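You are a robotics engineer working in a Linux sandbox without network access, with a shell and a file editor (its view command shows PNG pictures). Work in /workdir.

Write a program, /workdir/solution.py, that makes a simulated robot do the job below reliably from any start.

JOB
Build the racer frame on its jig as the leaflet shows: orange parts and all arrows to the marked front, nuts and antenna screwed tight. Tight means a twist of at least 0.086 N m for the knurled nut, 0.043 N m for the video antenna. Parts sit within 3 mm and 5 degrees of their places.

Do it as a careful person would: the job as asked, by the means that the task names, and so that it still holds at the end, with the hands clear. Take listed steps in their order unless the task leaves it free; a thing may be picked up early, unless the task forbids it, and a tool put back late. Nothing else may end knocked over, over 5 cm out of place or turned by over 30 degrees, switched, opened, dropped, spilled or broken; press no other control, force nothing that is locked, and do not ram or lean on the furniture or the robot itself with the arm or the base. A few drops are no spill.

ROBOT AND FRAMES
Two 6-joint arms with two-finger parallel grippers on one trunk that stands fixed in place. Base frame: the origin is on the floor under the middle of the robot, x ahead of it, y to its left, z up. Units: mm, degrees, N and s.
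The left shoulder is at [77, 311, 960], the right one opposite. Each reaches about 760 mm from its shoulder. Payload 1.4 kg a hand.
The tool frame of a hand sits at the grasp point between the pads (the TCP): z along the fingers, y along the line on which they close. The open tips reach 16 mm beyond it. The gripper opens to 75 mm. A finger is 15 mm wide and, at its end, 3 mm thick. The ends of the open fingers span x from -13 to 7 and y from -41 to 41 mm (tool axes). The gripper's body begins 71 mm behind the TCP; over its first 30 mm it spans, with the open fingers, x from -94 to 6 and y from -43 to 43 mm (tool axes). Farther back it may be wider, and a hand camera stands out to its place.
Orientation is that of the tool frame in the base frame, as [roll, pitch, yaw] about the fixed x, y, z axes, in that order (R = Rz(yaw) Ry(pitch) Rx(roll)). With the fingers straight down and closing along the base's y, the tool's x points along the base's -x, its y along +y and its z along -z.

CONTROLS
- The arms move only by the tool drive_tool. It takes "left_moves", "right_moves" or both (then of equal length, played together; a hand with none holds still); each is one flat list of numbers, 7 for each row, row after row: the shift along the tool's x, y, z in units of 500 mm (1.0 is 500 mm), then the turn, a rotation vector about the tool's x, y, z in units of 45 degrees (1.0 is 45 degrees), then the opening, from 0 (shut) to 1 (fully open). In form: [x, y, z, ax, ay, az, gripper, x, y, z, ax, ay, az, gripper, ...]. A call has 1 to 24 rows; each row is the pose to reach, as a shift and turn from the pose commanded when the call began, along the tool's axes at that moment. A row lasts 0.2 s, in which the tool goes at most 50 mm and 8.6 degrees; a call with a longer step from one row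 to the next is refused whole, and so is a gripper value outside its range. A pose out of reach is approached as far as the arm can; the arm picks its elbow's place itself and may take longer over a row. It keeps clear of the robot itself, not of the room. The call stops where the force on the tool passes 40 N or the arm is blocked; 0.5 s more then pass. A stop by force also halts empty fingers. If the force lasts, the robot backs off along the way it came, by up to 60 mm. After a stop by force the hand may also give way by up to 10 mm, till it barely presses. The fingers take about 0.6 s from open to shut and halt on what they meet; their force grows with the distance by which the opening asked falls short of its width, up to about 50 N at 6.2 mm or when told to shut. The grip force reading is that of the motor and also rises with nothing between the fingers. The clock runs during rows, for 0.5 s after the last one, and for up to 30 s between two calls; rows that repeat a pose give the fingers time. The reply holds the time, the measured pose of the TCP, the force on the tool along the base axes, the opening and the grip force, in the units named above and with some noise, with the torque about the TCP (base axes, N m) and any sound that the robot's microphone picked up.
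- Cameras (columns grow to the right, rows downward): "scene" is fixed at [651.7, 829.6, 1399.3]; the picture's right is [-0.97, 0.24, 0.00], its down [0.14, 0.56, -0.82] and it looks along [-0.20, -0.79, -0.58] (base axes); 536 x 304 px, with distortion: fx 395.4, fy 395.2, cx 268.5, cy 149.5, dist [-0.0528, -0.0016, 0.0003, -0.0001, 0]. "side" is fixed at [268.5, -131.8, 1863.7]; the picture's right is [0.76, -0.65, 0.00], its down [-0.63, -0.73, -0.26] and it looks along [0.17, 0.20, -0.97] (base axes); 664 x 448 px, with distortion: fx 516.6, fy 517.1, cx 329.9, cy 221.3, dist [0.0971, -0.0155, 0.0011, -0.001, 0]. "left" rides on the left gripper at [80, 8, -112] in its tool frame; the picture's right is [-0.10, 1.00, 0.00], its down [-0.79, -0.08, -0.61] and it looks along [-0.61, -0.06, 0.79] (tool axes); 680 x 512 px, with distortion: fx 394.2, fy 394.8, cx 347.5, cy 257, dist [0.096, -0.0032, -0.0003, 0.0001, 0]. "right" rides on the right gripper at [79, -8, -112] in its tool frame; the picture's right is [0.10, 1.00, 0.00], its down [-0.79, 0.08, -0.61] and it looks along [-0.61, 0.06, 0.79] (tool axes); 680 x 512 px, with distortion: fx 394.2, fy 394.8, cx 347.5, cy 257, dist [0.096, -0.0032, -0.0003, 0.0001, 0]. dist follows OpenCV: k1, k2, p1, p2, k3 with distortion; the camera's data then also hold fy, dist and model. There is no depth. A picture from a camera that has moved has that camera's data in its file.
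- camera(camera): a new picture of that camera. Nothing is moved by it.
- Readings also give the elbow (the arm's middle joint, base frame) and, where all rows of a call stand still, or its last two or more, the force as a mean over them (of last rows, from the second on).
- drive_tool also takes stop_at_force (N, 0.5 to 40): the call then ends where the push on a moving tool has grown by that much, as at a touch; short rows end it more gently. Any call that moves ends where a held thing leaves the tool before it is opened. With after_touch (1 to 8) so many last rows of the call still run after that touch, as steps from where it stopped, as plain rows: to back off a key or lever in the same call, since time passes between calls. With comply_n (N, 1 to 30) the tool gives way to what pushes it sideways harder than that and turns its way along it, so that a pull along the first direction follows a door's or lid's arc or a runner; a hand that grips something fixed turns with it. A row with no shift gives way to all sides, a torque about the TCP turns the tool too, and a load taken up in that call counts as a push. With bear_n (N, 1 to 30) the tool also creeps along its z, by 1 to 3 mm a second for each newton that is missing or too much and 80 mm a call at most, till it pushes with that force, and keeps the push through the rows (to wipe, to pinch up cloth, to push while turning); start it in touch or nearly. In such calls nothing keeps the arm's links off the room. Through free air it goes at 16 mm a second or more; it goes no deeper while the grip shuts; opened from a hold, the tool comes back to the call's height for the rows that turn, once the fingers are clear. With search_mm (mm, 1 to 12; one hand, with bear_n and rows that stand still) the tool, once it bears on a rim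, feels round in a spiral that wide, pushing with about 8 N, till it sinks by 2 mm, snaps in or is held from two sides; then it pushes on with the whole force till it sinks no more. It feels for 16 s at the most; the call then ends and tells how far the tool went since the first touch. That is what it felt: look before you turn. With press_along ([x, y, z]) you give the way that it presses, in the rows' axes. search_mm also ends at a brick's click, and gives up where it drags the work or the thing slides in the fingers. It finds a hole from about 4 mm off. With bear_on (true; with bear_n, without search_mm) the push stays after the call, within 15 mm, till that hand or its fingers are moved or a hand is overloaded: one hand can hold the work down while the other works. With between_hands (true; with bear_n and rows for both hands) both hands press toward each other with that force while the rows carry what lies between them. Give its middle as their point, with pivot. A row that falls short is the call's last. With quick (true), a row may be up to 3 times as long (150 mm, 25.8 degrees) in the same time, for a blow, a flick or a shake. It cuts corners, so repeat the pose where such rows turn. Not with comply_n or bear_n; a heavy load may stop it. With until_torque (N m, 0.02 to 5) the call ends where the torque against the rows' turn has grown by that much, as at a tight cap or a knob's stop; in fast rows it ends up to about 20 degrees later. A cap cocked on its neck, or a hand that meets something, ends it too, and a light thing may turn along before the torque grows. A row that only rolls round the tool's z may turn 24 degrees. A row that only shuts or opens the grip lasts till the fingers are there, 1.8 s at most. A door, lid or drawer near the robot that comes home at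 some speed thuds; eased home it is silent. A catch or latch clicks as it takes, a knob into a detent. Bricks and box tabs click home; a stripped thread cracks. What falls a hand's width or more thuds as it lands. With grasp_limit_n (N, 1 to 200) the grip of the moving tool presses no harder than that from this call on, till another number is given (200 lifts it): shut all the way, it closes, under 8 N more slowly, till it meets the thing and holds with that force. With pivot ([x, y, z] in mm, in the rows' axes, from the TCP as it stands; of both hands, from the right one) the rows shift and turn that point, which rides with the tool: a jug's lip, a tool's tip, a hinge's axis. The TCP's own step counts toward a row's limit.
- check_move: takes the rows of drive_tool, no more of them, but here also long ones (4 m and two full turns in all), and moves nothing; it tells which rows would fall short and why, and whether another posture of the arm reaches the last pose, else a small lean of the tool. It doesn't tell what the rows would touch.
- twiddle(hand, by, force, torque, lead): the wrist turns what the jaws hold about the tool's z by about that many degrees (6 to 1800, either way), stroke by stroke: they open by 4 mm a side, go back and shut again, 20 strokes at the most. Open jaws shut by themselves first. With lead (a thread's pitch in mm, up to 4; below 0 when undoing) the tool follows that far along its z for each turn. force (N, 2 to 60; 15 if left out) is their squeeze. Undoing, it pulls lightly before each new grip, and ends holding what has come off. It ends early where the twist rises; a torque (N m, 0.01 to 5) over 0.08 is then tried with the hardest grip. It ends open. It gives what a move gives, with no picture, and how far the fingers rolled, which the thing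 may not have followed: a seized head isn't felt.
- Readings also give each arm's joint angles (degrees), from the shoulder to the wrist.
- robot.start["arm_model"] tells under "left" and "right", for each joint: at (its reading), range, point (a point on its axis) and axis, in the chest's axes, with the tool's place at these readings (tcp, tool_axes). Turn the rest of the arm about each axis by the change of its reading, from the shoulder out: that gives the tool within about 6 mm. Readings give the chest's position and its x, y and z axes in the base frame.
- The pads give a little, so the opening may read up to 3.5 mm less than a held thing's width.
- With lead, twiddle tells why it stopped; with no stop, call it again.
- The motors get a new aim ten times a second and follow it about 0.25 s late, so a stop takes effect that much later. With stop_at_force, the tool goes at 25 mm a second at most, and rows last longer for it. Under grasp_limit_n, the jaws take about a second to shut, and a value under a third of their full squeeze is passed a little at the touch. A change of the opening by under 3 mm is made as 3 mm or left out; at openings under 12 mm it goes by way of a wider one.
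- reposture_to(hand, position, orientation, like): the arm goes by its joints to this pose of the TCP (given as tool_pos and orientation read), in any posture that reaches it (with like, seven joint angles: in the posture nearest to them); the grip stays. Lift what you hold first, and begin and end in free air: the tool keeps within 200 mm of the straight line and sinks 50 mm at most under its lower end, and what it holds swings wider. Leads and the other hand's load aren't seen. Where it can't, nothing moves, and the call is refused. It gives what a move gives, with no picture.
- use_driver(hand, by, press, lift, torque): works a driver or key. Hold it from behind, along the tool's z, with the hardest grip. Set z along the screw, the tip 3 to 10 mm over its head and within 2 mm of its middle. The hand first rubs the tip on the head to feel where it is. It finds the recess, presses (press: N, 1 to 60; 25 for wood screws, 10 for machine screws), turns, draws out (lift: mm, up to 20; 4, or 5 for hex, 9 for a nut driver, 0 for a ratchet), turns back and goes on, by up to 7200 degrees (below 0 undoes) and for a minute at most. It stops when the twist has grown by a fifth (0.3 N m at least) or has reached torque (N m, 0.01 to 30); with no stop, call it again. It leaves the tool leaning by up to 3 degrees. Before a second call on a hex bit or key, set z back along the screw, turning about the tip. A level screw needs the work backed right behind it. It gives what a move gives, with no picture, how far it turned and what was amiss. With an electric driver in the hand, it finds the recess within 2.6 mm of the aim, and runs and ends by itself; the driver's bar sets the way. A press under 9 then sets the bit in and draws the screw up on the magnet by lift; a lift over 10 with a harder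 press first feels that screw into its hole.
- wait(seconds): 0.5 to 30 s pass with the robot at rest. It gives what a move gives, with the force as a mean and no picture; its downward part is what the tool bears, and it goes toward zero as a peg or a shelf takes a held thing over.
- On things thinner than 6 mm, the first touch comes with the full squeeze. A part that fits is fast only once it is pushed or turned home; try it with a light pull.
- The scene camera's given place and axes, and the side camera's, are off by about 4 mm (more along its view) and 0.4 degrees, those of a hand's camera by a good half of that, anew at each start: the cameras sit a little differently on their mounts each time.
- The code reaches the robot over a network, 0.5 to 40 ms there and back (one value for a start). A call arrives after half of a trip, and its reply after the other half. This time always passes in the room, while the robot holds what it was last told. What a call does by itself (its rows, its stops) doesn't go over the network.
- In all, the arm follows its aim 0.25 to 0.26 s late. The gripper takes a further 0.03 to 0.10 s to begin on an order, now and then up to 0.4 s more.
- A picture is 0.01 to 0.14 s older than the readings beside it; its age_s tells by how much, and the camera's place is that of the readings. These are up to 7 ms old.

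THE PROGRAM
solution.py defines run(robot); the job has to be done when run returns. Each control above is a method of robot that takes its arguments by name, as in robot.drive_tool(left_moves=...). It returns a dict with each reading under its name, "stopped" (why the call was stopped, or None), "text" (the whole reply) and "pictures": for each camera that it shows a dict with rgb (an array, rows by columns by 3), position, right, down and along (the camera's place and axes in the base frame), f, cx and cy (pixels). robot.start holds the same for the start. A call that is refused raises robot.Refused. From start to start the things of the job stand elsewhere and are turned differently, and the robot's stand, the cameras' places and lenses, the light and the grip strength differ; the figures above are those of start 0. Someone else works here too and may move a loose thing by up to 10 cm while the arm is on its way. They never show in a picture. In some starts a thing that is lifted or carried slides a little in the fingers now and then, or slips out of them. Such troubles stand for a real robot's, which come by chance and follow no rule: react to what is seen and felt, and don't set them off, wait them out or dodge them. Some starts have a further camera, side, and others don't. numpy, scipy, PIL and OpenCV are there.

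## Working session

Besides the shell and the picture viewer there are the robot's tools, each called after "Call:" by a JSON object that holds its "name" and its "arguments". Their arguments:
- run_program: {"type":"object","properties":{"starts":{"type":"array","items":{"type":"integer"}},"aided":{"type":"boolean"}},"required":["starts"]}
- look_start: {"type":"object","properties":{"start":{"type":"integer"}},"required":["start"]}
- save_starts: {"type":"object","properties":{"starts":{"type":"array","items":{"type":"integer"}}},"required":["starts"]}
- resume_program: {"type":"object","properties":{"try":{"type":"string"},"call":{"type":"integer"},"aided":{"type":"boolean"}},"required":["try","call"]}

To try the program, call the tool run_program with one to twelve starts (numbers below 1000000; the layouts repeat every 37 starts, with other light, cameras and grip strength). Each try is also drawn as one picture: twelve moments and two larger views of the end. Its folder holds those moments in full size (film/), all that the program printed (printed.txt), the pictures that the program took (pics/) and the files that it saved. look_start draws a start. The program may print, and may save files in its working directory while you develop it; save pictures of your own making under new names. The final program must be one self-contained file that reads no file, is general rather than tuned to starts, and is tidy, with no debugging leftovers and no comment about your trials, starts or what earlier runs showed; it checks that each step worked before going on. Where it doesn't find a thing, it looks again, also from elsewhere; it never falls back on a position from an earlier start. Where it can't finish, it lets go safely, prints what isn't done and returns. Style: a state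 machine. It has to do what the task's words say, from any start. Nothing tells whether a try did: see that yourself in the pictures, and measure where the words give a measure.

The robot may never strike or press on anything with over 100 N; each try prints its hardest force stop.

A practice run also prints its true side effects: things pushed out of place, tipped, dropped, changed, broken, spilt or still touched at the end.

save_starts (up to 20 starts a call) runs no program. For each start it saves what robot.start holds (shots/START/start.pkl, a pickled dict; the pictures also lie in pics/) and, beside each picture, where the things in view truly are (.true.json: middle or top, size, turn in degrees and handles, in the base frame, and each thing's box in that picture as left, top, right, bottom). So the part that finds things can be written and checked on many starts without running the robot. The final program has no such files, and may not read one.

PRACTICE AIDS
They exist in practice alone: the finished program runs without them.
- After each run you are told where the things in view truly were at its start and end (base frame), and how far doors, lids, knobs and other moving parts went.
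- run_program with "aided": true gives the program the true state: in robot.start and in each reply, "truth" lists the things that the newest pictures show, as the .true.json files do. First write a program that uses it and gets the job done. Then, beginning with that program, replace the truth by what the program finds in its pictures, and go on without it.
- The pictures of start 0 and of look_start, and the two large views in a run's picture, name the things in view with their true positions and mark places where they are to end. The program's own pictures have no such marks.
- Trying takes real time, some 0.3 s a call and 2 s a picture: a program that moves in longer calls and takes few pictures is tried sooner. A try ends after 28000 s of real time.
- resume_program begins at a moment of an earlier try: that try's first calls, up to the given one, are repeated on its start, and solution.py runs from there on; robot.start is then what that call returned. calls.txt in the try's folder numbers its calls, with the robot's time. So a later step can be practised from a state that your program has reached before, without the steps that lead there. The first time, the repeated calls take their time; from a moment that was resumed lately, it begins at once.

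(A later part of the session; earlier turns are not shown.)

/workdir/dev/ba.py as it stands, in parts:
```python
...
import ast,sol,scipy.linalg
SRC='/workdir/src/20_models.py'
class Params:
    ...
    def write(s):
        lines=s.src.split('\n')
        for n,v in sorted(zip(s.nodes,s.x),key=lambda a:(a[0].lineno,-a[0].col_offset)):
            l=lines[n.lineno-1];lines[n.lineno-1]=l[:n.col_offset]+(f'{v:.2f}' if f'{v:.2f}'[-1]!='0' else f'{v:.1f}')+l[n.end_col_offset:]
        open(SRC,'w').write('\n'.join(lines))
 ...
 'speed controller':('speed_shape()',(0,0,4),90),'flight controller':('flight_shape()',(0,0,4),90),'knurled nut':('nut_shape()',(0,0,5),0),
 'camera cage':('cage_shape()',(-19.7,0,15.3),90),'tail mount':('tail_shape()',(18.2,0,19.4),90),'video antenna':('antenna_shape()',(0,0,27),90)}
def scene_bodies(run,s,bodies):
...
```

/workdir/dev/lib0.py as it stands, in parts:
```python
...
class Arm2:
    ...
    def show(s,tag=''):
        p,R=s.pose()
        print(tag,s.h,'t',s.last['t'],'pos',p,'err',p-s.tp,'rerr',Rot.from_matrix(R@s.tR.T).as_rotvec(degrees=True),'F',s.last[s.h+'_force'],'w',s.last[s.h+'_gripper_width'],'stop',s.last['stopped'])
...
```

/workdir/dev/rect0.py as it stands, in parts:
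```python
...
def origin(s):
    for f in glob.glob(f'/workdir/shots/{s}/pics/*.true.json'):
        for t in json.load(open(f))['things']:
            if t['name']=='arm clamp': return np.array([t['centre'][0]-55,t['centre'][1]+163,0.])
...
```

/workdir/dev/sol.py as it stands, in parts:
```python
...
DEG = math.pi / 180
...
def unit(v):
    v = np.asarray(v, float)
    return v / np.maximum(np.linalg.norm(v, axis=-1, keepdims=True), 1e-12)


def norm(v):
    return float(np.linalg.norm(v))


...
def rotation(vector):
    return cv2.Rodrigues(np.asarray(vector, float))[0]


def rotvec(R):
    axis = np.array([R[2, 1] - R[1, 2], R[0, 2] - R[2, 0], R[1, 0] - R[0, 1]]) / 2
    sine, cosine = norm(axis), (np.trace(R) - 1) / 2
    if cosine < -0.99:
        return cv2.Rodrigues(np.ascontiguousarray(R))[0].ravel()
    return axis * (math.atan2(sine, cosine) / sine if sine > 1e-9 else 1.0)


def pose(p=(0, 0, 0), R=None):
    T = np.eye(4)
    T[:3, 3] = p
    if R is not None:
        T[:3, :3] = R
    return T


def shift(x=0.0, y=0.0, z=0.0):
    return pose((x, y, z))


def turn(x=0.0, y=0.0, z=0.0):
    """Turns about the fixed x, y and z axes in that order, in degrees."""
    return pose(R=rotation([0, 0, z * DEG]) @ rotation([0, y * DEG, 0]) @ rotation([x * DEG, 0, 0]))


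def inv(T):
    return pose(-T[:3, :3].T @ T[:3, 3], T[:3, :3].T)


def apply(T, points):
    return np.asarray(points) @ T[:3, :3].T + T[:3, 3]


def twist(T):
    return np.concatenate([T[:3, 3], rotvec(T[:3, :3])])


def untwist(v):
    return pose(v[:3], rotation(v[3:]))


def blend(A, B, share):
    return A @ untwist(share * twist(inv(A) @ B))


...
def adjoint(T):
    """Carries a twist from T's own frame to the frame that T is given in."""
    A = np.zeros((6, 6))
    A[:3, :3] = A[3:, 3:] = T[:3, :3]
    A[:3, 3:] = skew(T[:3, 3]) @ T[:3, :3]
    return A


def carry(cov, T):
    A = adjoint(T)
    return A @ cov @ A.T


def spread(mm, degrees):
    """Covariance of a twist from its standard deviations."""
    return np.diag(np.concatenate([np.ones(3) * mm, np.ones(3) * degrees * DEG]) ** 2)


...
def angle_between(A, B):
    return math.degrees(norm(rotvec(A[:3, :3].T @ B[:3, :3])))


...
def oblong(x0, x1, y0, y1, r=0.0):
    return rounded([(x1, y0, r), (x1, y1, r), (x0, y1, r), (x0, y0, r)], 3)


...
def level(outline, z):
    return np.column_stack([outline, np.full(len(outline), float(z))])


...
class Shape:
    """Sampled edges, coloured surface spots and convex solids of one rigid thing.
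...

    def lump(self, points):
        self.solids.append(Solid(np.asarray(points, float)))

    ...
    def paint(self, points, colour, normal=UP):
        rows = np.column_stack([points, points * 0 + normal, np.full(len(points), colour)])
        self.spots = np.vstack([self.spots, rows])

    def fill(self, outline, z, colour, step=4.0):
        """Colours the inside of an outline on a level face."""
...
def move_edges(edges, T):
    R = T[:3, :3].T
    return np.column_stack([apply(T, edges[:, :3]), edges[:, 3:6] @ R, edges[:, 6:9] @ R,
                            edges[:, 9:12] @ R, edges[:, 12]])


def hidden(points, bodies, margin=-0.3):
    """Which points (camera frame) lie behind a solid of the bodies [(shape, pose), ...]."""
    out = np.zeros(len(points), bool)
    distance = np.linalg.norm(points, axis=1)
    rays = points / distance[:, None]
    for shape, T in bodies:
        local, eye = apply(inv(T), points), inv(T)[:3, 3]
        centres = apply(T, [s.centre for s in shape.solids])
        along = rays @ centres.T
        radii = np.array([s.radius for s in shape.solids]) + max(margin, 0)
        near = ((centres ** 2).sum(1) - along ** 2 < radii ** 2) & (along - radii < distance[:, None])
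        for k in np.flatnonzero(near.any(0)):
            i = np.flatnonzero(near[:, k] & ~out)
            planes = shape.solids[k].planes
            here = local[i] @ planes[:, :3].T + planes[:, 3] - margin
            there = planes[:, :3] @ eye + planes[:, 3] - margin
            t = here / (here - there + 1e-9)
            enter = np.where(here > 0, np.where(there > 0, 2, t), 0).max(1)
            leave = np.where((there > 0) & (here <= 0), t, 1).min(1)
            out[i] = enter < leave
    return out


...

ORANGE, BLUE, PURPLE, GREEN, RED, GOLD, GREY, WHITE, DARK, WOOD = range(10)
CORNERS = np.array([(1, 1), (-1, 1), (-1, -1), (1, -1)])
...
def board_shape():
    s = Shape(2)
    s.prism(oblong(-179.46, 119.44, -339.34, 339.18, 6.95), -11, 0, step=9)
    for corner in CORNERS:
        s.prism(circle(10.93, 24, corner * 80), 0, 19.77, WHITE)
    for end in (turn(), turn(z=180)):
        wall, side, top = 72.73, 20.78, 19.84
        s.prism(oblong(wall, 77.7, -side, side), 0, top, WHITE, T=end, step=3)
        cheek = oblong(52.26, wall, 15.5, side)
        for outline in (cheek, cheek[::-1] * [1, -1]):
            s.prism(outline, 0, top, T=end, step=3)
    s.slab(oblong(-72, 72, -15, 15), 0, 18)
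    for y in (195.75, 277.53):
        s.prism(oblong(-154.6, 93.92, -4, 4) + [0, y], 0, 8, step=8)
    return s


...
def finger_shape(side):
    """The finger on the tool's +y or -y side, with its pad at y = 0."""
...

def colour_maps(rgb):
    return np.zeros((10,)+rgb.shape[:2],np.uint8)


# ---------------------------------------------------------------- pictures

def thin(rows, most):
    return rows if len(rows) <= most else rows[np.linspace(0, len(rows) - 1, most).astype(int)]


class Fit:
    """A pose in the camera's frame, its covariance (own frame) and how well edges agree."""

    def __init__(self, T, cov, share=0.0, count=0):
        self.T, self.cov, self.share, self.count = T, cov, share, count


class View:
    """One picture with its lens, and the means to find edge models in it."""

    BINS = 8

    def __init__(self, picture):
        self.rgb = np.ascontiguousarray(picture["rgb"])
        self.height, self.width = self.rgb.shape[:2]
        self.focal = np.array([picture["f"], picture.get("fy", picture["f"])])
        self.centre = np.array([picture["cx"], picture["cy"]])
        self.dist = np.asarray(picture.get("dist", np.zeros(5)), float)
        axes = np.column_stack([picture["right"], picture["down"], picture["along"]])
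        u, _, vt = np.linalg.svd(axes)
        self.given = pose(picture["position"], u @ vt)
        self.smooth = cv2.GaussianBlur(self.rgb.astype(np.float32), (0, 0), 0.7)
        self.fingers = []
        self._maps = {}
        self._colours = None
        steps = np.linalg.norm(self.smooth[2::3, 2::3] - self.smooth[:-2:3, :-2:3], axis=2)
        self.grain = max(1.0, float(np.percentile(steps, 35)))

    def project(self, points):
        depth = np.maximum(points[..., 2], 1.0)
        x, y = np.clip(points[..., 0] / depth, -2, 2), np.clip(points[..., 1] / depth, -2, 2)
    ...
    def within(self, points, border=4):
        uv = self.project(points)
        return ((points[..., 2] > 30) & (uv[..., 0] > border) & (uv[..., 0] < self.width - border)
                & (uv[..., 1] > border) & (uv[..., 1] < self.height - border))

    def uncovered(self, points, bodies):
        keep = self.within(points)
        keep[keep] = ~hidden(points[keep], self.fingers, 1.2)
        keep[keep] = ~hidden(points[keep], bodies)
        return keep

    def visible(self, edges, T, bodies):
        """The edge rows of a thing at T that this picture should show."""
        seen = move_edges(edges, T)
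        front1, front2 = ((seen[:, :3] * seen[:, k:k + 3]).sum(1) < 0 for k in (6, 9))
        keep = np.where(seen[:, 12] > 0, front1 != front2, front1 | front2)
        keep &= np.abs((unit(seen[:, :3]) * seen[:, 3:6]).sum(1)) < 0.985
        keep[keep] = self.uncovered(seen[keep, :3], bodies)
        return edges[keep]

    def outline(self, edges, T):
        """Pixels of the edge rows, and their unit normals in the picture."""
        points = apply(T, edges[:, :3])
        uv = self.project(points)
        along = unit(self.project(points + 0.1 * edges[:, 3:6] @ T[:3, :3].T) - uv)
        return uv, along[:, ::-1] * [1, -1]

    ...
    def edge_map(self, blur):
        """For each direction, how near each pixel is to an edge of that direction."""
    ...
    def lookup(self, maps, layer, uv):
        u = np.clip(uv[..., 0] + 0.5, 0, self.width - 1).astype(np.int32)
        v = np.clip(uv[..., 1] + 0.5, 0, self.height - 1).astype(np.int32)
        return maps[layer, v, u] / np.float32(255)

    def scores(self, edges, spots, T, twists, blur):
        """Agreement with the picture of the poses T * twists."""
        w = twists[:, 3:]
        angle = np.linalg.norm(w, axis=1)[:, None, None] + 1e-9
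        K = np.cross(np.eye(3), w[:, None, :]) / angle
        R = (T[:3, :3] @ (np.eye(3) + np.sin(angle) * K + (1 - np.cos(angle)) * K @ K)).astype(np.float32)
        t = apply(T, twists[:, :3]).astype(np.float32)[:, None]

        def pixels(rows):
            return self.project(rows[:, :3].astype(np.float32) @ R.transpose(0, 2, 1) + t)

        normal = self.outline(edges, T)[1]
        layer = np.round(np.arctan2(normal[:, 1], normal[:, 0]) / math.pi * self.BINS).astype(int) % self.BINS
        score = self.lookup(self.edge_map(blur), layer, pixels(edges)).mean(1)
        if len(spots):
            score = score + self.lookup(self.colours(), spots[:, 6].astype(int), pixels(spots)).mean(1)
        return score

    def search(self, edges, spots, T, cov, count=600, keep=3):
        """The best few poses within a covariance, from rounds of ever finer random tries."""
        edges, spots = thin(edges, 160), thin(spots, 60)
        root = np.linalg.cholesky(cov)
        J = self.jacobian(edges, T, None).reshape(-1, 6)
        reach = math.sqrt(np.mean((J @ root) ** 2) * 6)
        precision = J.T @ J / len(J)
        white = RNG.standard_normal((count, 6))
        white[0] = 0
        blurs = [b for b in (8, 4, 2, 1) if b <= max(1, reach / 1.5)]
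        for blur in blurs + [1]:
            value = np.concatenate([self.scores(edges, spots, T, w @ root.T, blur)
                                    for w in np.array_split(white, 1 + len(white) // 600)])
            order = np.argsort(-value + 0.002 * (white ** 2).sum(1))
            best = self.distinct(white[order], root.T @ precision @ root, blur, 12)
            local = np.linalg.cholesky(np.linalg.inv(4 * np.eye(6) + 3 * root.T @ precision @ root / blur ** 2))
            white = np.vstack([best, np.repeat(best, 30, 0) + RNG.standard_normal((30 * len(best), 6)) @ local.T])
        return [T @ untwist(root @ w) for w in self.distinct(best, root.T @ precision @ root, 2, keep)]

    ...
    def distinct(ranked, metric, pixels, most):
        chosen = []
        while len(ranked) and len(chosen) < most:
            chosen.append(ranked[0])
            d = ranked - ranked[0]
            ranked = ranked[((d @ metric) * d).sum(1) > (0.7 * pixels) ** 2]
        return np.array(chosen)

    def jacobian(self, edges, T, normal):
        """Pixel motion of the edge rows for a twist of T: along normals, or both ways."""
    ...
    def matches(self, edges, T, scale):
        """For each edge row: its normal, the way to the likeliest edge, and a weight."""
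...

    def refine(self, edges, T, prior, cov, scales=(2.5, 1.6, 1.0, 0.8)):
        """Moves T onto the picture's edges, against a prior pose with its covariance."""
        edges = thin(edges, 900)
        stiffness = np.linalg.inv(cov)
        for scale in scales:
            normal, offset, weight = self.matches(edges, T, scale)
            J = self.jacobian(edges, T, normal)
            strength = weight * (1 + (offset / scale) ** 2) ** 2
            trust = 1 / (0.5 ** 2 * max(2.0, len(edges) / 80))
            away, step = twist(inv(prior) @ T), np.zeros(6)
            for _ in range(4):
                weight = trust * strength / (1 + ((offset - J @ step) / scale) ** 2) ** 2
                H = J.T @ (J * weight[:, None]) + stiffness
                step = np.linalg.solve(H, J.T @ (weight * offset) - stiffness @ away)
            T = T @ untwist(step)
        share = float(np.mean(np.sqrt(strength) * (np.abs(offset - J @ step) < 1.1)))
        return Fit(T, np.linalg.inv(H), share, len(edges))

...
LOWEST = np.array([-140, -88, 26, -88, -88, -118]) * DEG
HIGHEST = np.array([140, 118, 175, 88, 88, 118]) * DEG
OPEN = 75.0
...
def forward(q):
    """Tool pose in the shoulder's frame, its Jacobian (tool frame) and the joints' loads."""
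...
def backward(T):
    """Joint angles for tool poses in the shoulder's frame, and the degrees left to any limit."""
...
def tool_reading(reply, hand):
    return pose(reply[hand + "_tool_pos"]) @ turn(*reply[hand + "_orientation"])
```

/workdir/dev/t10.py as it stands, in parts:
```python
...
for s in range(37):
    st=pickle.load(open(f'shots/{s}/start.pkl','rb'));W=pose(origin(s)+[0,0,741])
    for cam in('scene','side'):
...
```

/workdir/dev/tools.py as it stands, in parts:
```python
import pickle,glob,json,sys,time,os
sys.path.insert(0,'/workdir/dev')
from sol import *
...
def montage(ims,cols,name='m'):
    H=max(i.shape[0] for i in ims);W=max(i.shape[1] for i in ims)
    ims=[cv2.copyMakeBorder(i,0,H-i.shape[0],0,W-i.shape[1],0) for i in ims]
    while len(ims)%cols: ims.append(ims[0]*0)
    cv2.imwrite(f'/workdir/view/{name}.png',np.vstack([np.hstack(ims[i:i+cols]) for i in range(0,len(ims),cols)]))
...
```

```bash
cd /workdir; rm src/25_colour.py; python3 - <<'E'
s=open('src/20_models.py').read()
s=s.replace("GREY, WHITE, DARK, WOOD = range(10)","GREY, WHITE, MAT, WOOD = range(10)")
s=s.replace("""-11, 0, step=9)
""","""-11, 0, step=9)
    s.fill(oblong(-178, 118, -338, 338), 0, WOOD, 30)
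    s.paint(level(np.array([(x, y) for x in (-200, 135) for y in range(-330, 340, 30)]
                           + [(x, y) for y in (-360, 360) for x in range(-180, 130, 20)]), -11), MAT)
""")
open('src/20_models.py','w').write(s)
s=open('src/30_vision.py').read()
i=s.index('class Fit:');j=s.index('class View:')
s=s[:i]+'''def colour_maps(rgb):
    """For each colour, how well each pixel's hue and saturation go with it (0 to 255)."""
    hue, saturation, _ = cv2.split(cv2.cvtColor(rgb, cv2.COLOR_RGB2HSV_FULL))
    hues, saturations = (np.arange(256) * 360 / 256 + 30) % 360 - 30, np.arange(256) / 255
    bands = (((10, 16, 27, 32), (0.5, 0.64, 2, 3)), ((190, 203, 232, 242), (0.2, 0.35, 2, 3)),
             ((242, 255, 305, 329), (0.22, 0.36, 2, 3)), ((95, 112, 160, 175), (0.26, 0.38, 2, 3)),
             ((-25, -12, 10, 16), (0.22, 0.42, 2, 3)), ((28, 32, 48, 58), (0.46, 0.6, 2, 3)),
             ((-50, -40, 340, 350), (-2, -1, 0.17, 0.3)), ((-50, -40, 340, 350), (-2, -1, 0.24, 0.38)),
             ((50, 75, 170, 190), (0.06, 0.12, 0.3, 0.4)), ((23, 29, 46, 58), (0.16, 0.26, 0.52, 0.64)))
    maps = []
    for pair in bands:
        tables = (np.interp(x, band, (0, 255, 255, 0)).astype(np.uint8) for x, band in zip((hues, saturations), pair))
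        maps.append(cv2.min(*(cv2.LUT(channel, table) for channel, table in zip((hue, saturation), tables))))
    maps[GREY] = cv2.min(maps[GREY], 255 - maps[MAT])
    return np.array(maps)


class Guess:
    """A pose to be fitted to a picture, given in the frame of a parent or of the camera.

    After the fit, share tells how much of its outline the picture shows, tint how well
    the colours agree, and exposed how much of it should be in sight at all.
    """

    def __init__(self, shape, T, cov, parent=None):
        self.shape, self.parent = shape, parent
        self.T = self.prior = T
        self.cov = self.doubt = cov
        self.edges, self.spots = shape.edges[:0], shape.spots[:0]
        self.share = self.tint = self.exposed = 0.0

    @property
    def seen(self):
        return self.parent.T @ self.T if self.parent else self.T

    @property
    def quality(self):
        return self.share + 0.4 * self.tint


def facing(edges, T):
    """The edge rows of a thing at T (camera frame) that are turned to the camera."""
    sight = unit(edges[:, :3] - inv(T)[:3, 3])
    front1, front2 = ((sight * edges[:, k:k + 3]).sum(1) < 0 for k in (6, 9))
    keep = np.where(edges[:, 12] > 0, front1 != front2, front1 | front2)
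    return edges[keep & (np.abs((sight * edges[:, 3:6]).sum(1)) < 0.985)]


def facing_spots(spots, T):
    return spots[(unit(spots[:, :3] - inv(T)[:3, 3]) * spots[:, 3:6]).sum(1) < -0.12]


'''+s[j:]
i=s.index('    def visible(');j=s.index('    def outline(')
s=s[:i]+'''    def sight(self, guess, bodies):
        """Picks the edges and spots of a guess that this picture should show."""
        T = guess.seen
        edges, spots = facing(guess.shape.edges, T), facing_spots(guess.shape.spots, T)
        rows = np.vstack([edges[:, :3], spots[:, :3]])
        own = self.within(apply(T, rows))
        if own.any():
            own = ~hidden(apply(T, rows), [(guess.shape, T)])
        keep = own.copy()
        keep[own] = self.uncovered(apply(T, rows[own]), bodies)
        guess.edges, guess.spots = edges[keep[:len(edges)]], spots[keep[len(edges):]]
        guess.exposed = len(guess.edges) / max(1, own[:len(edges)].sum())

'''+s[j:]
s=s.replace('''        keep[keep] = ~hidden(points[keep], self.fingers, 1.2)
        keep[keep] = ~hidden(points[keep], bodies)
''','''        keep[keep] = ~hidden(points[keep], self.fingers, 0.8)
        keep[keep] = ~hidden(points[keep], bodies)
''')
s=s.replace('''        normal = self.outline(edges, T)[1]
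        layer = np.round(np.arctan2(normal[:, 1], normal[:, 0]) / math.pi * self.BINS).astype(int) % self.BINS
        score = self.lookup(self.edge_map(blur), layer, pixels(edges)).mean(1)
''','''        score = self.lookup(self.edge_map(blur), self.layers(edges, T), pixels(edges)).mean(1)
''')
s=s.replace('''    def scores(''','''    def layers(self, edges, T):
        normal = self.outline(edges, T)[1]
        return np.round(np.arctan2(normal[:, 1], normal[:, 0]) / math.pi * self.BINS).astype(int) % self.BINS

    def sweep(self, shape, T, shifts, blur):
        """Agreement with the picture of a thing at T, slid by each of some pixel shifts."""
        edges, spots = thin(facing(shape.edges, T), 110), thin(facing_spots(shape.spots, T), 50)
        at_edges, at_spots = (self.project(apply(T, rows[:, :3])) + shifts[:, None] for rows in (edges, spots))
        return (self.lookup(self.edge_map(blur), self.layers(edges, T), at_edges).mean(1)
                + self.lookup(self.colours(), spots[:, 6].astype(int), at_spots).mean(1))

    def peaks(self, colour, radius, most):
        """The middles of the strongest patches of a colour that are about so many pixels wide."""
        small = cv2.resize(self.colours()[colour], None, fx=0.5, fy=0.5, interpolation=cv2.INTER_AREA)
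        dense = cv2.GaussianBlur(small.astype(np.float32), (0, 0), max(0.7, radius / 4))
        size = 2 * max(1, int(radius / 2)) + 1
        v, u = np.nonzero((dense >= cv2.dilate(dense, np.ones((size, size)))) & (dense > 28))
        order = np.argsort(-dense[v, u])[:400]
        return self.distinct(2.0 * np.column_stack([u, v])[order] + 0.5, np.eye(2), radius, most).reshape(-1, 2)

    def scores(''')
s=s.replace("for b in (8, 4, 2, 1) if","for b in (16, 8, 4, 2, 1) if")
s=s.replace("""            score = score + self.lookup(self.colours(), spots[:, 6].astype(int), pixels(spots)).mean(1)""","""            tint = self.lookup(self.colours(), spots[:, 6].astype(int), pixels(spots)).mean(1)
            score = score + tint * min(1, 0.15 * blur + 0.2)""")
i=s.index('    def refine(');
s=s[:i]+'''    def refine(self, guesses, scales=(2.5, 1.6, 1.0, 0.8)):
        """Moves the guesses together onto the picture's edges, against their priors."""
        block = {guess: slice(6 * i, 6 * i + 6) for i, guess in enumerate(guesses)}
        size = 6 * len(guesses)
        stiffness = np.zeros((size, size))
        for guess, i in block.items():
            stiffness[i, i] = np.linalg.inv(guess.doubt)
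        shown = [(guess, thin(guess.edges, 500)) for guess in guesses if len(guess.edges) > 5]
        if not shown:
            return
        for scale in scales:
            parts = []
            for guess, edges in shown:
                normal, offset, weight = self.matches(edges, guess.seen, scale)
                J = np.zeros((len(edges), size))
                J[:, block[guess]] = self.jacobian(edges, guess.seen, normal)
                if guess.parent in block:
                    J[:, block[guess.parent]] = J[:, block[guess]] @ adjoint(inv(guess.T))
                parts.append((J, offset, weight * (1 + (offset / scale) ** 2) ** 2,
                              np.full(len(edges), 4 / max(2.0, len(edges) / 80))))
            J, offset, strength, trust = (np.concatenate(p) for p in zip(*parts))
            away = np.concatenate([twist(inv(guess.prior) @ guess.T) for guess in guesses])
            step = np.zeros(size)
            for _ in range(4):
                weight = trust * strength / (1 + ((offset - J @ step) / scale) ** 2) ** 2
                H = J.T @ (J * weight[:, None]) + stiffness
                step = np.linalg.solve(H, J.T @ (weight * offset) - stiffness @ away)
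            for guess, i in block.items():
                guess.T = guess.T @ untwist(step[i])
        cov = np.linalg.inv(H)
        for guess, i in block.items():
            guess.cov = cov[i, i]
        for (guess, _), (J, offset, strength, _) in zip(shown, parts):
            guess.share = float(np.mean(np.sqrt(strength) * (np.abs(offset - J @ step) < 1.1)))
            if len(guess.spots):
                uv = self.project(apply(guess.seen, guess.spots[:, :3]))
                guess.tint = float(self.lookup(self.colours(), guess.spots[:, 6].astype(int), uv).mean())

    def locate(self, guess, bodies, count=500, keep=2, cov=None):
        """Searches and fits one guess alone, within its own doubt or a wider covariance."""
        cov = guess.doubt if cov is None else cov
        best = Guess(guess.shape, guess.seen, cov)
        if len(guess.edges) < 12:
            return best
        tries = []
        for T in self.search(guess.edges, guess.spots, best.T, cov, count, keep):
            trial = Guess(guess.shape, best.T, cov)
            trial.T, trial.edges, trial.spots, trial.exposed = T, guess.edges, guess.spots, guess.exposed
            if bodies is not None:
                self.sight(trial, bodies)
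            self.refine([trial], (2.0, 1.2, 0.8))
            away = twist(inv(trial.prior) @ trial.T)
            tries.append((trial.quality - 0.002 * away @ np.linalg.solve(cov, away), trial))
        return max(tries, key=lambda t: t[0])[1]

    def colours(self):
        if self._colours is None:
            self._colours = colour_maps(self.smooth.astype(np.uint8))
        return self._colours
'''
open('src/30_vision.py','w').write(s)
E
cat >> src/40_arm.py <<'E'


def between(A, B, mm, degrees):
    """Poses from A (left out) to B, in steps of at most that length and turn."""
    count = max(1, math.ceil(max(norm(B[:3, 3] - A[:3, 3]) / mm, angle_between(A, B) / degrees)))
    return [blend(A, B, (i + 1) / count) for i in range(count)]


def hand_distance(points, opening):
    """Rough signed distance of points (tool frame) from the hand with its camera."""
    x, y, z = points[..., 0], np.abs(points[..., 1]), points[..., 2]

    def box(*sides):
        sides = np.array(sides)
        return np.sqrt((np.maximum(sides, 0) ** 2).sum(0)) + np.minimum(sides.max(0), 0)

    back = np.interp(z, (-71, -55, -40, -20, 0, 16), (-94, -72, -50, -31, -16, -4))
    outer = np.interp(z, (-71, -45, -28, -8, 4, 16), (28, 21.5, 14, 7.2, 4.9, 3)) + opening / 2
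    inner = np.interp(z, (-62, -8, 4), (3, 1, 0)) + opening / 2
    finger = box(np.maximum(x - 6.5, 0.78 * (back - x)), np.maximum(inner - y, 0.95 * (y - outer)),
                 np.maximum(z - 16, -71 - z))
    body = box(np.abs(x + 42) - 53, y - max(46, opening / 2 + 28), np.abs(z + 84) - 22)
    wrist = box(np.abs(x + 50) - 48, y - 48, np.abs(z + 190) - 85)
    camera = box(np.abs(x - 45) - 50, y - 22, np.abs(z + 120) - 20)
    return np.minimum(np.minimum(finger, body), np.minimum(wrist, camera))


def hand_corners(opening):
    """The points of the hand that can come nearest to a flat top (tool frame)."""
    tip, body = opening / 2 + 3, max(46, opening / 2 + 28)
    side = [(6.5, tip, 16), (-4, tip, 16), (-95, body, -62), (11, body, -62), (95, 22, -100), (95, 22, -140)]
    return np.array(side + [(x, -y, z) for x, y, z in side])


class Arm:
    """One arm. Its readings are off; a Kalman filter learns by how much from the pictures.

    The errors are: joint offsets, joint flex under load, the shoulder's pose, the hand's
    pose, and a rest that holds only near the pose of the last picture.
    """

    REST = spread(0.6, 0.15)

    def __init__(self, robot, hand, board):
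        start = robot.start
        self.robot, self.hand = robot, hand
        points = start["arm_model"][hand]["point"]
        chest = pose(start["chest position"], np.array(start["chest axes"]).T)
        self.shoulder = chest @ shift(points[0][0], points[0][1], points[1][2])
        self.stand = inv(board) @ self.shoulder
        self.rig = self.mount = inv(tool_reading(start, hand)) @ View(start["pictures"][hand]).given
        self.mount_cov = spread(2.8, 0.25)
        self.fingers = [finger_shape(1), finger_shape(-1)]
        self.errors = np.zeros(30)
        self.cov = np.zeros((30, 30))
        blocks = (np.eye(6) * (2.2 * DEG) ** 2, np.eye(6) * (0.5 * DEG) ** 2,
                  carry(spread(8, 0.6), inv(self.stand)), spread(0.4, 0.25), self.REST)
        for i, block in enumerate(blocks):
            self.cov[6 * i:6 * i + 6, 6 * i:6 * i + 6] = block
        self._take(start)
        self.aim = self.pictured = self.read
        self.trim = np.zeros(6)
        self.grip = self.opening / OPEN
        self.held = None

    def _take(self, reply):
        self.read = inv(self.shoulder) @ tool_reading(reply, self.hand)
        self.opening = reply[self.hand + "_gripper_width"]
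        self.force = np.array(reply[self.hand + "_force"])
        self.torque = np.array(reply[self.hand + "_torque"])
        self.stopped = reply.get("stopped")

    def _ends(self):
        e = self.errors
        return self.stand @ untwist(e[12:18]), untwist(e[18:24] + e[24:])

    def _model(self, read):
        """The true pose for a reading, and how it changes with the errors."""
        q = backward(read)[0]
        load = forward(q + self.errors[:6])[2]
        T, J, _ = forward(q + self.errors[:6] + self.errors[6:12] * load)
        stand, hand = self._ends()
        return stand @ T @ hand, np.hstack([J, J * load, adjoint(inv(T)), np.eye(6), np.eye(6)])

    @property
    def tool(self):
        return self._model(self.read)[0]

    def joints(self, tools):
        """Joint readings for true poses (flex left out), and the degrees left to any limit."""
        stand, hand = self._ends()
        q, room = backward(inv(stand) @ tools @ inv(hand))
        q = q - self.errors[:6] - self.errors[6:12] * [0, 6, 4, 0.5, 0, 0]
        return q, np.where(room < -12, room, np.minimum(q - LOWEST, HIGHEST - q).min(-1) / DEG)

    def reading(self, tool):
        stand, hand = self._ends()
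        q = backward(inv(stand) @ tool @ inv(hand))[0]
        return forward(q - self.errors[:6] - self.errors[6:12] * forward(q)[2])[0]

    def picture(self):
        """A new picture, with the board's expected pose in it and that pose's covariance."""
        view = View(self.robot.camera(camera=self.hand)["pictures"][self.hand])
        self.read = inv(self.shoulder) @ view.given @ inv(self.rig)
        way = norm(self.read[:3, 3] - self.pictured[:3, 3]) + 3 * angle_between(self.read, self.pictured)
        fade = np.r_[np.ones(24), np.full(6, math.exp(-(way + 8) / 200))]
        self.errors = self.errors * fade
        self.cov = self.cov * np.outer(fade, fade)
        self.cov[24:, 24:] += (1 - fade[-1] ** 2) * self.REST
        self.pictured = self.read
        if self.mount_cov is not None:
            self.calibrate(view)
        view.fingers = [(shape, inv(self.mount) @ shift(y=side * self.opening / 2))
                        for shape, side in zip(self.fingers, (1, -1))]
        tool, H = self._model(self.read)
        return view, inv(tool @ self.mount), carry(H @ self.cov @ H.T, tool)

    def calibrate(self, view):
        """Finds where the camera sits on the hand, from the fingers' edges."""
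        jaws = Shape()
        for shape, side in zip(self.fingers, (1, -1)):
            jaws.add(shape, shift(y=side * self.opening / 2))
        guess = Guess(jaws, inv(self.rig), carry(self.mount_cov, self.rig))
        view.sight(guess, [])
        fit = view.locate(guess, [], 2500, 3)
        note('mount', self.hand, fit.share, twist(inv(self.rig) @ inv(fit.T)))  #D
        if fit.share > 0.55:
            self.mount = inv(fit.T)
            self.mount_cov = None if fit.share > 0.75 else self.mount_cov

    def learn(self, board):
        """Takes in the board's pose as fitted in the last picture."""
        seen = inv(board.T) @ inv(self.mount)
        for _ in range(3):
            tool, H = self._model(self.read)
            expected = H @ self.cov @ H.T
            gain = self.cov @ H.T @ np.linalg.inv(expected)
            self.errors = self.errors + gain @ twist(inv(tool) @ seen)
        self.cov = self.cov - gain @ (expected - carry(board.cov, inv(tool))) @ gain.T

    def drive(self, aims, grip=None, **options):
        """Plays poses (as read) row by row. Tells whether the arm got through unstopped."""
        self.grip = self.grip if grip is None else float(np.clip(grip / OPEN, 0, 1))
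        for first in range(0, len(aims), 24):
            rows = []
            for aim in aims[first:first + 24]:
                step = twist(inv(self.aim) @ aim)
                rows += [*(step[:3] / 500), *(step[3:] / DEG / 45), self.grip]
            self._take(self.robot.drive_tool(**{self.hand + "_moves": [float(v) for v in rows]}, **options))
            self.aim = aim
            if self.stopped or norm(self.read[:3, 3] - aim[:3, 3]) > 40:
                note('stopped', self.hand, self.stopped, twist(inv(aim) @ self.read))  #D
                self.aim, self.trim = self.read, np.zeros(6)
                return False
        return True

    def move(self, tools, grip=None, mm=40, degrees=7.5, hold=0, **options):
        """Goes through true poses, with the trim that makes up for the joints' drag."""
        aims = []
        for tool in tools:
            aim = self.reading(pose(tool[:3, 3] + self.trim[:3], rotation(self.trim[3:]) @ tool[:3, :3]))
            aims += between(aims[-1] if aims else self.aim, aim, mm, degrees)
        return self.drive(aims + aims[-1:] * hold, grip, **options)

    def miss(self, tool):
        """The shift and turn (world axes) that are left to a true pose."""
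        now = self.tool
        return np.concatenate([tool[:3, 3] - now[:3, 3], rotvec(tool[:3, :3] @ now[:3, :3].T)])

    def retrim(self, tool, gain=0.7):
        most = np.array([6, 6, 12, 2 * DEG, 2 * DEG, 2 * DEG])
        self.trim = np.clip(self.trim + gain * self.miss(tool), -most, most)

    def settle(self, tool, across=1.0, along=1.0, tries=6, point=np.zeros(3), grip=None):
        """Nudges the tool till a point of it is that near its place, across and along z."""
        for _ in range(tries):
            self.move([tool], grip, mm=6, degrees=2, hold=1)
            off = apply(tool, point) - apply(self.tool, point)
            note('  settle', off, self.miss(tool)[3:] / DEG, 'trim', self.trim[:3])  #D
            if norm(off[:2]) < across and abs(off[2]) < along:
                return True
            self.retrim(tool)
        return False

    def jaws(self, opening, rows=3, **options):
        self.drive([self.aim] * rows, opening, **options)
E
python3 - <<'E'
s=open('/workdir/src/10_geom.py').read()
s=s.replace('''    def lump(self, points):''','''    def add(self, other, T):
        """Takes in another shape, placed at T."""
        self.edges = np.vstack([self.edges, move_edges(other.edges, T)])
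        self.spots = np.vstack([self.spots, move_spots(other.spots, T)])
        for solid in other.solids:
            self.lump(apply(T, solid.points))

    def cloud(self, solids=None, step=2.5):
        """Points all over the solids' faces, about that far apart."""
        points = []
        for solid in solids or self.solids:
            for corners in solid.points[ConvexHull(solid.points).simplices]:
                lengths = np.linalg.norm(corners - np.roll(corners, 1, 0), axis=1)
                a, b, c = np.roll(corners, 1 - int(lengths.argmin()), 0)
                u, v = (g.reshape(-1, 1) for g in np.meshgrid(
                    *(np.linspace(0, 1, 2 + int(2 * n / step)) for n in (lengths.min(), lengths.max()))))
                points.append((a * (1 - u) + b * u) * (1 - v) + c * v)
        points = np.vstack(points)
        return points[np.unique(np.round(points / step), axis=0, return_index=True)[1]]

    def lump(self, points):''')
s=s.replace('''def hidden(''','''def move_spots(spots, T):
    return np.column_stack([apply(T, spots[:, :3]), spots[:, 3:6] @ T[:3, :3].T, spots[:, 6]])


def hidden(''')
s=s.replace('''    for shape, T in bodies:
        local''','''    for shape, T in bodies if len(points) else ():
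        local''')
open('/workdir/src/10_geom.py','w').write(s)
E
cat > dev/build.py <<'E'
import glob,sys
src=''.join(open(f).read() for f in sorted(glob.glob('/workdir/src/*.py')))
hooks=open('/workdir/dev/note.py').read()
open('/workdir/dev/sol.py','w').write(src+hooks)
if sys.argv[1:]==['final']:
    open('/workdir/solution.py','w').write(''.join(l for l in src.splitlines(True) if not l.rstrip().endswith('#D')))
elif len(sys.argv)>1:
    open('/workdir/solution.py','w').write(src+hooks+''.join('\n\n'+open(f'/workdir/dev/{n}.py').read() for n in sys.argv[1:]))
E
cat > dev/note.py <<'E'


np.set_printoptions(precision=2,suppress=True,linewidth=200)
NOTE={'file':None,'t':0,'calls':0}
def note(*a):
    s=' '.join(f'{x:.2f}' if isinstance(x,float) else str(x) for x in a)
    if NOTE['file']: NOTE['file'].write(f"[{NOTE['calls']} {NOTE['t']:.0f}] {s}\n");NOTE['file'].flush()
    elif NOTE.get('print',1): print(s)
E
python3 dev/build.py; python3 - <<'E'
import sys;sys.path.insert(0,'/workdir/dev')
from tools import *
for s in (3,6,19,31):
    for t in [t for f in glob.glob(f'shots/{s}/pics/*scene.true.json') for t in json.load(open(f))['things'] if t['name']=='tail mount']: print(s,t,np.array(t['centre'])-origin(s))
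ims=[]
for s in (3,6,19,31):
    st=pickle.load(open(f'shots/{s}/start.pkl','rb'))
    for cam,pic in st['pictures'].items():
        for t in json.load(open(f'shots/{s}/pics/000_{cam}.true.json'))['things']:
            if t['name']=='tail mount':
                b=[v for k,v in t.items() if 'box' in k][0];cx,cy=int(b[0]+b[2])//2,int(b[1]+b[3])//2;r=int(max(b[2]-b[0],b[3]-b[1])*.8)+4
                im=cv2.getRectSubPix(np.ascontiguousarray(pic['rgb'][...,::-1]),(2*r,2*r),(cx,cy));im=cv2.resize(im,(260,260),interpolation=cv2.INTER_CUBIC);cv2.putText(im,f'{s} {cam}',(3,14),0,.5,(0,255,255));ims.append(im)
montage(ims,5)
E
```

```text
3 {'name': 'tail mount', 'centre': [319.0, -281.0, 753.0], 'size': [67.0, 47.0, 39.0], 'yaw': 65.0, 'tilt': 90, 'foot_top_z': [712.0, 793.0], 'box': [326, 98, 342, 117]} [-219. -306.  753.]
6 {'name': 'tail mount', 'centre': [325.0, -310.0, 753.0], 'size': [67.0, 47.0, 39.0], 'yaw': 96.0, 'tilt': 90, 'foot_top_z': [712.0, 793.0], 'box': [317, 109, 328, 123]} [-213. -185.  753.]
19 {'name': 'tail mount', 'centre': [277.0, -382.0, 753.0], 'size': [67.0, 47.0, 39.0], 'yaw': 98.0, 'tilt': 90, 'foot_top_z': [712.0, 793.0], 'box': [255, 99, 271, 120]} [-211. -307.  753.]
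31 {'name': 'tail mount', 'centre': [317.0, -159.0, 754.0], 'size': [67.0, 47.0, 39.0], 'yaw': 88.0, 'tilt': 90, 'foot_top_z': [730.0, 777.0], 'box': [233, 240, 251, 268]} [-221. -234.  754.]Traceback (most recent call last):
  File "<stdin>", line 11, in <module>
IndexError: list index out of range
```

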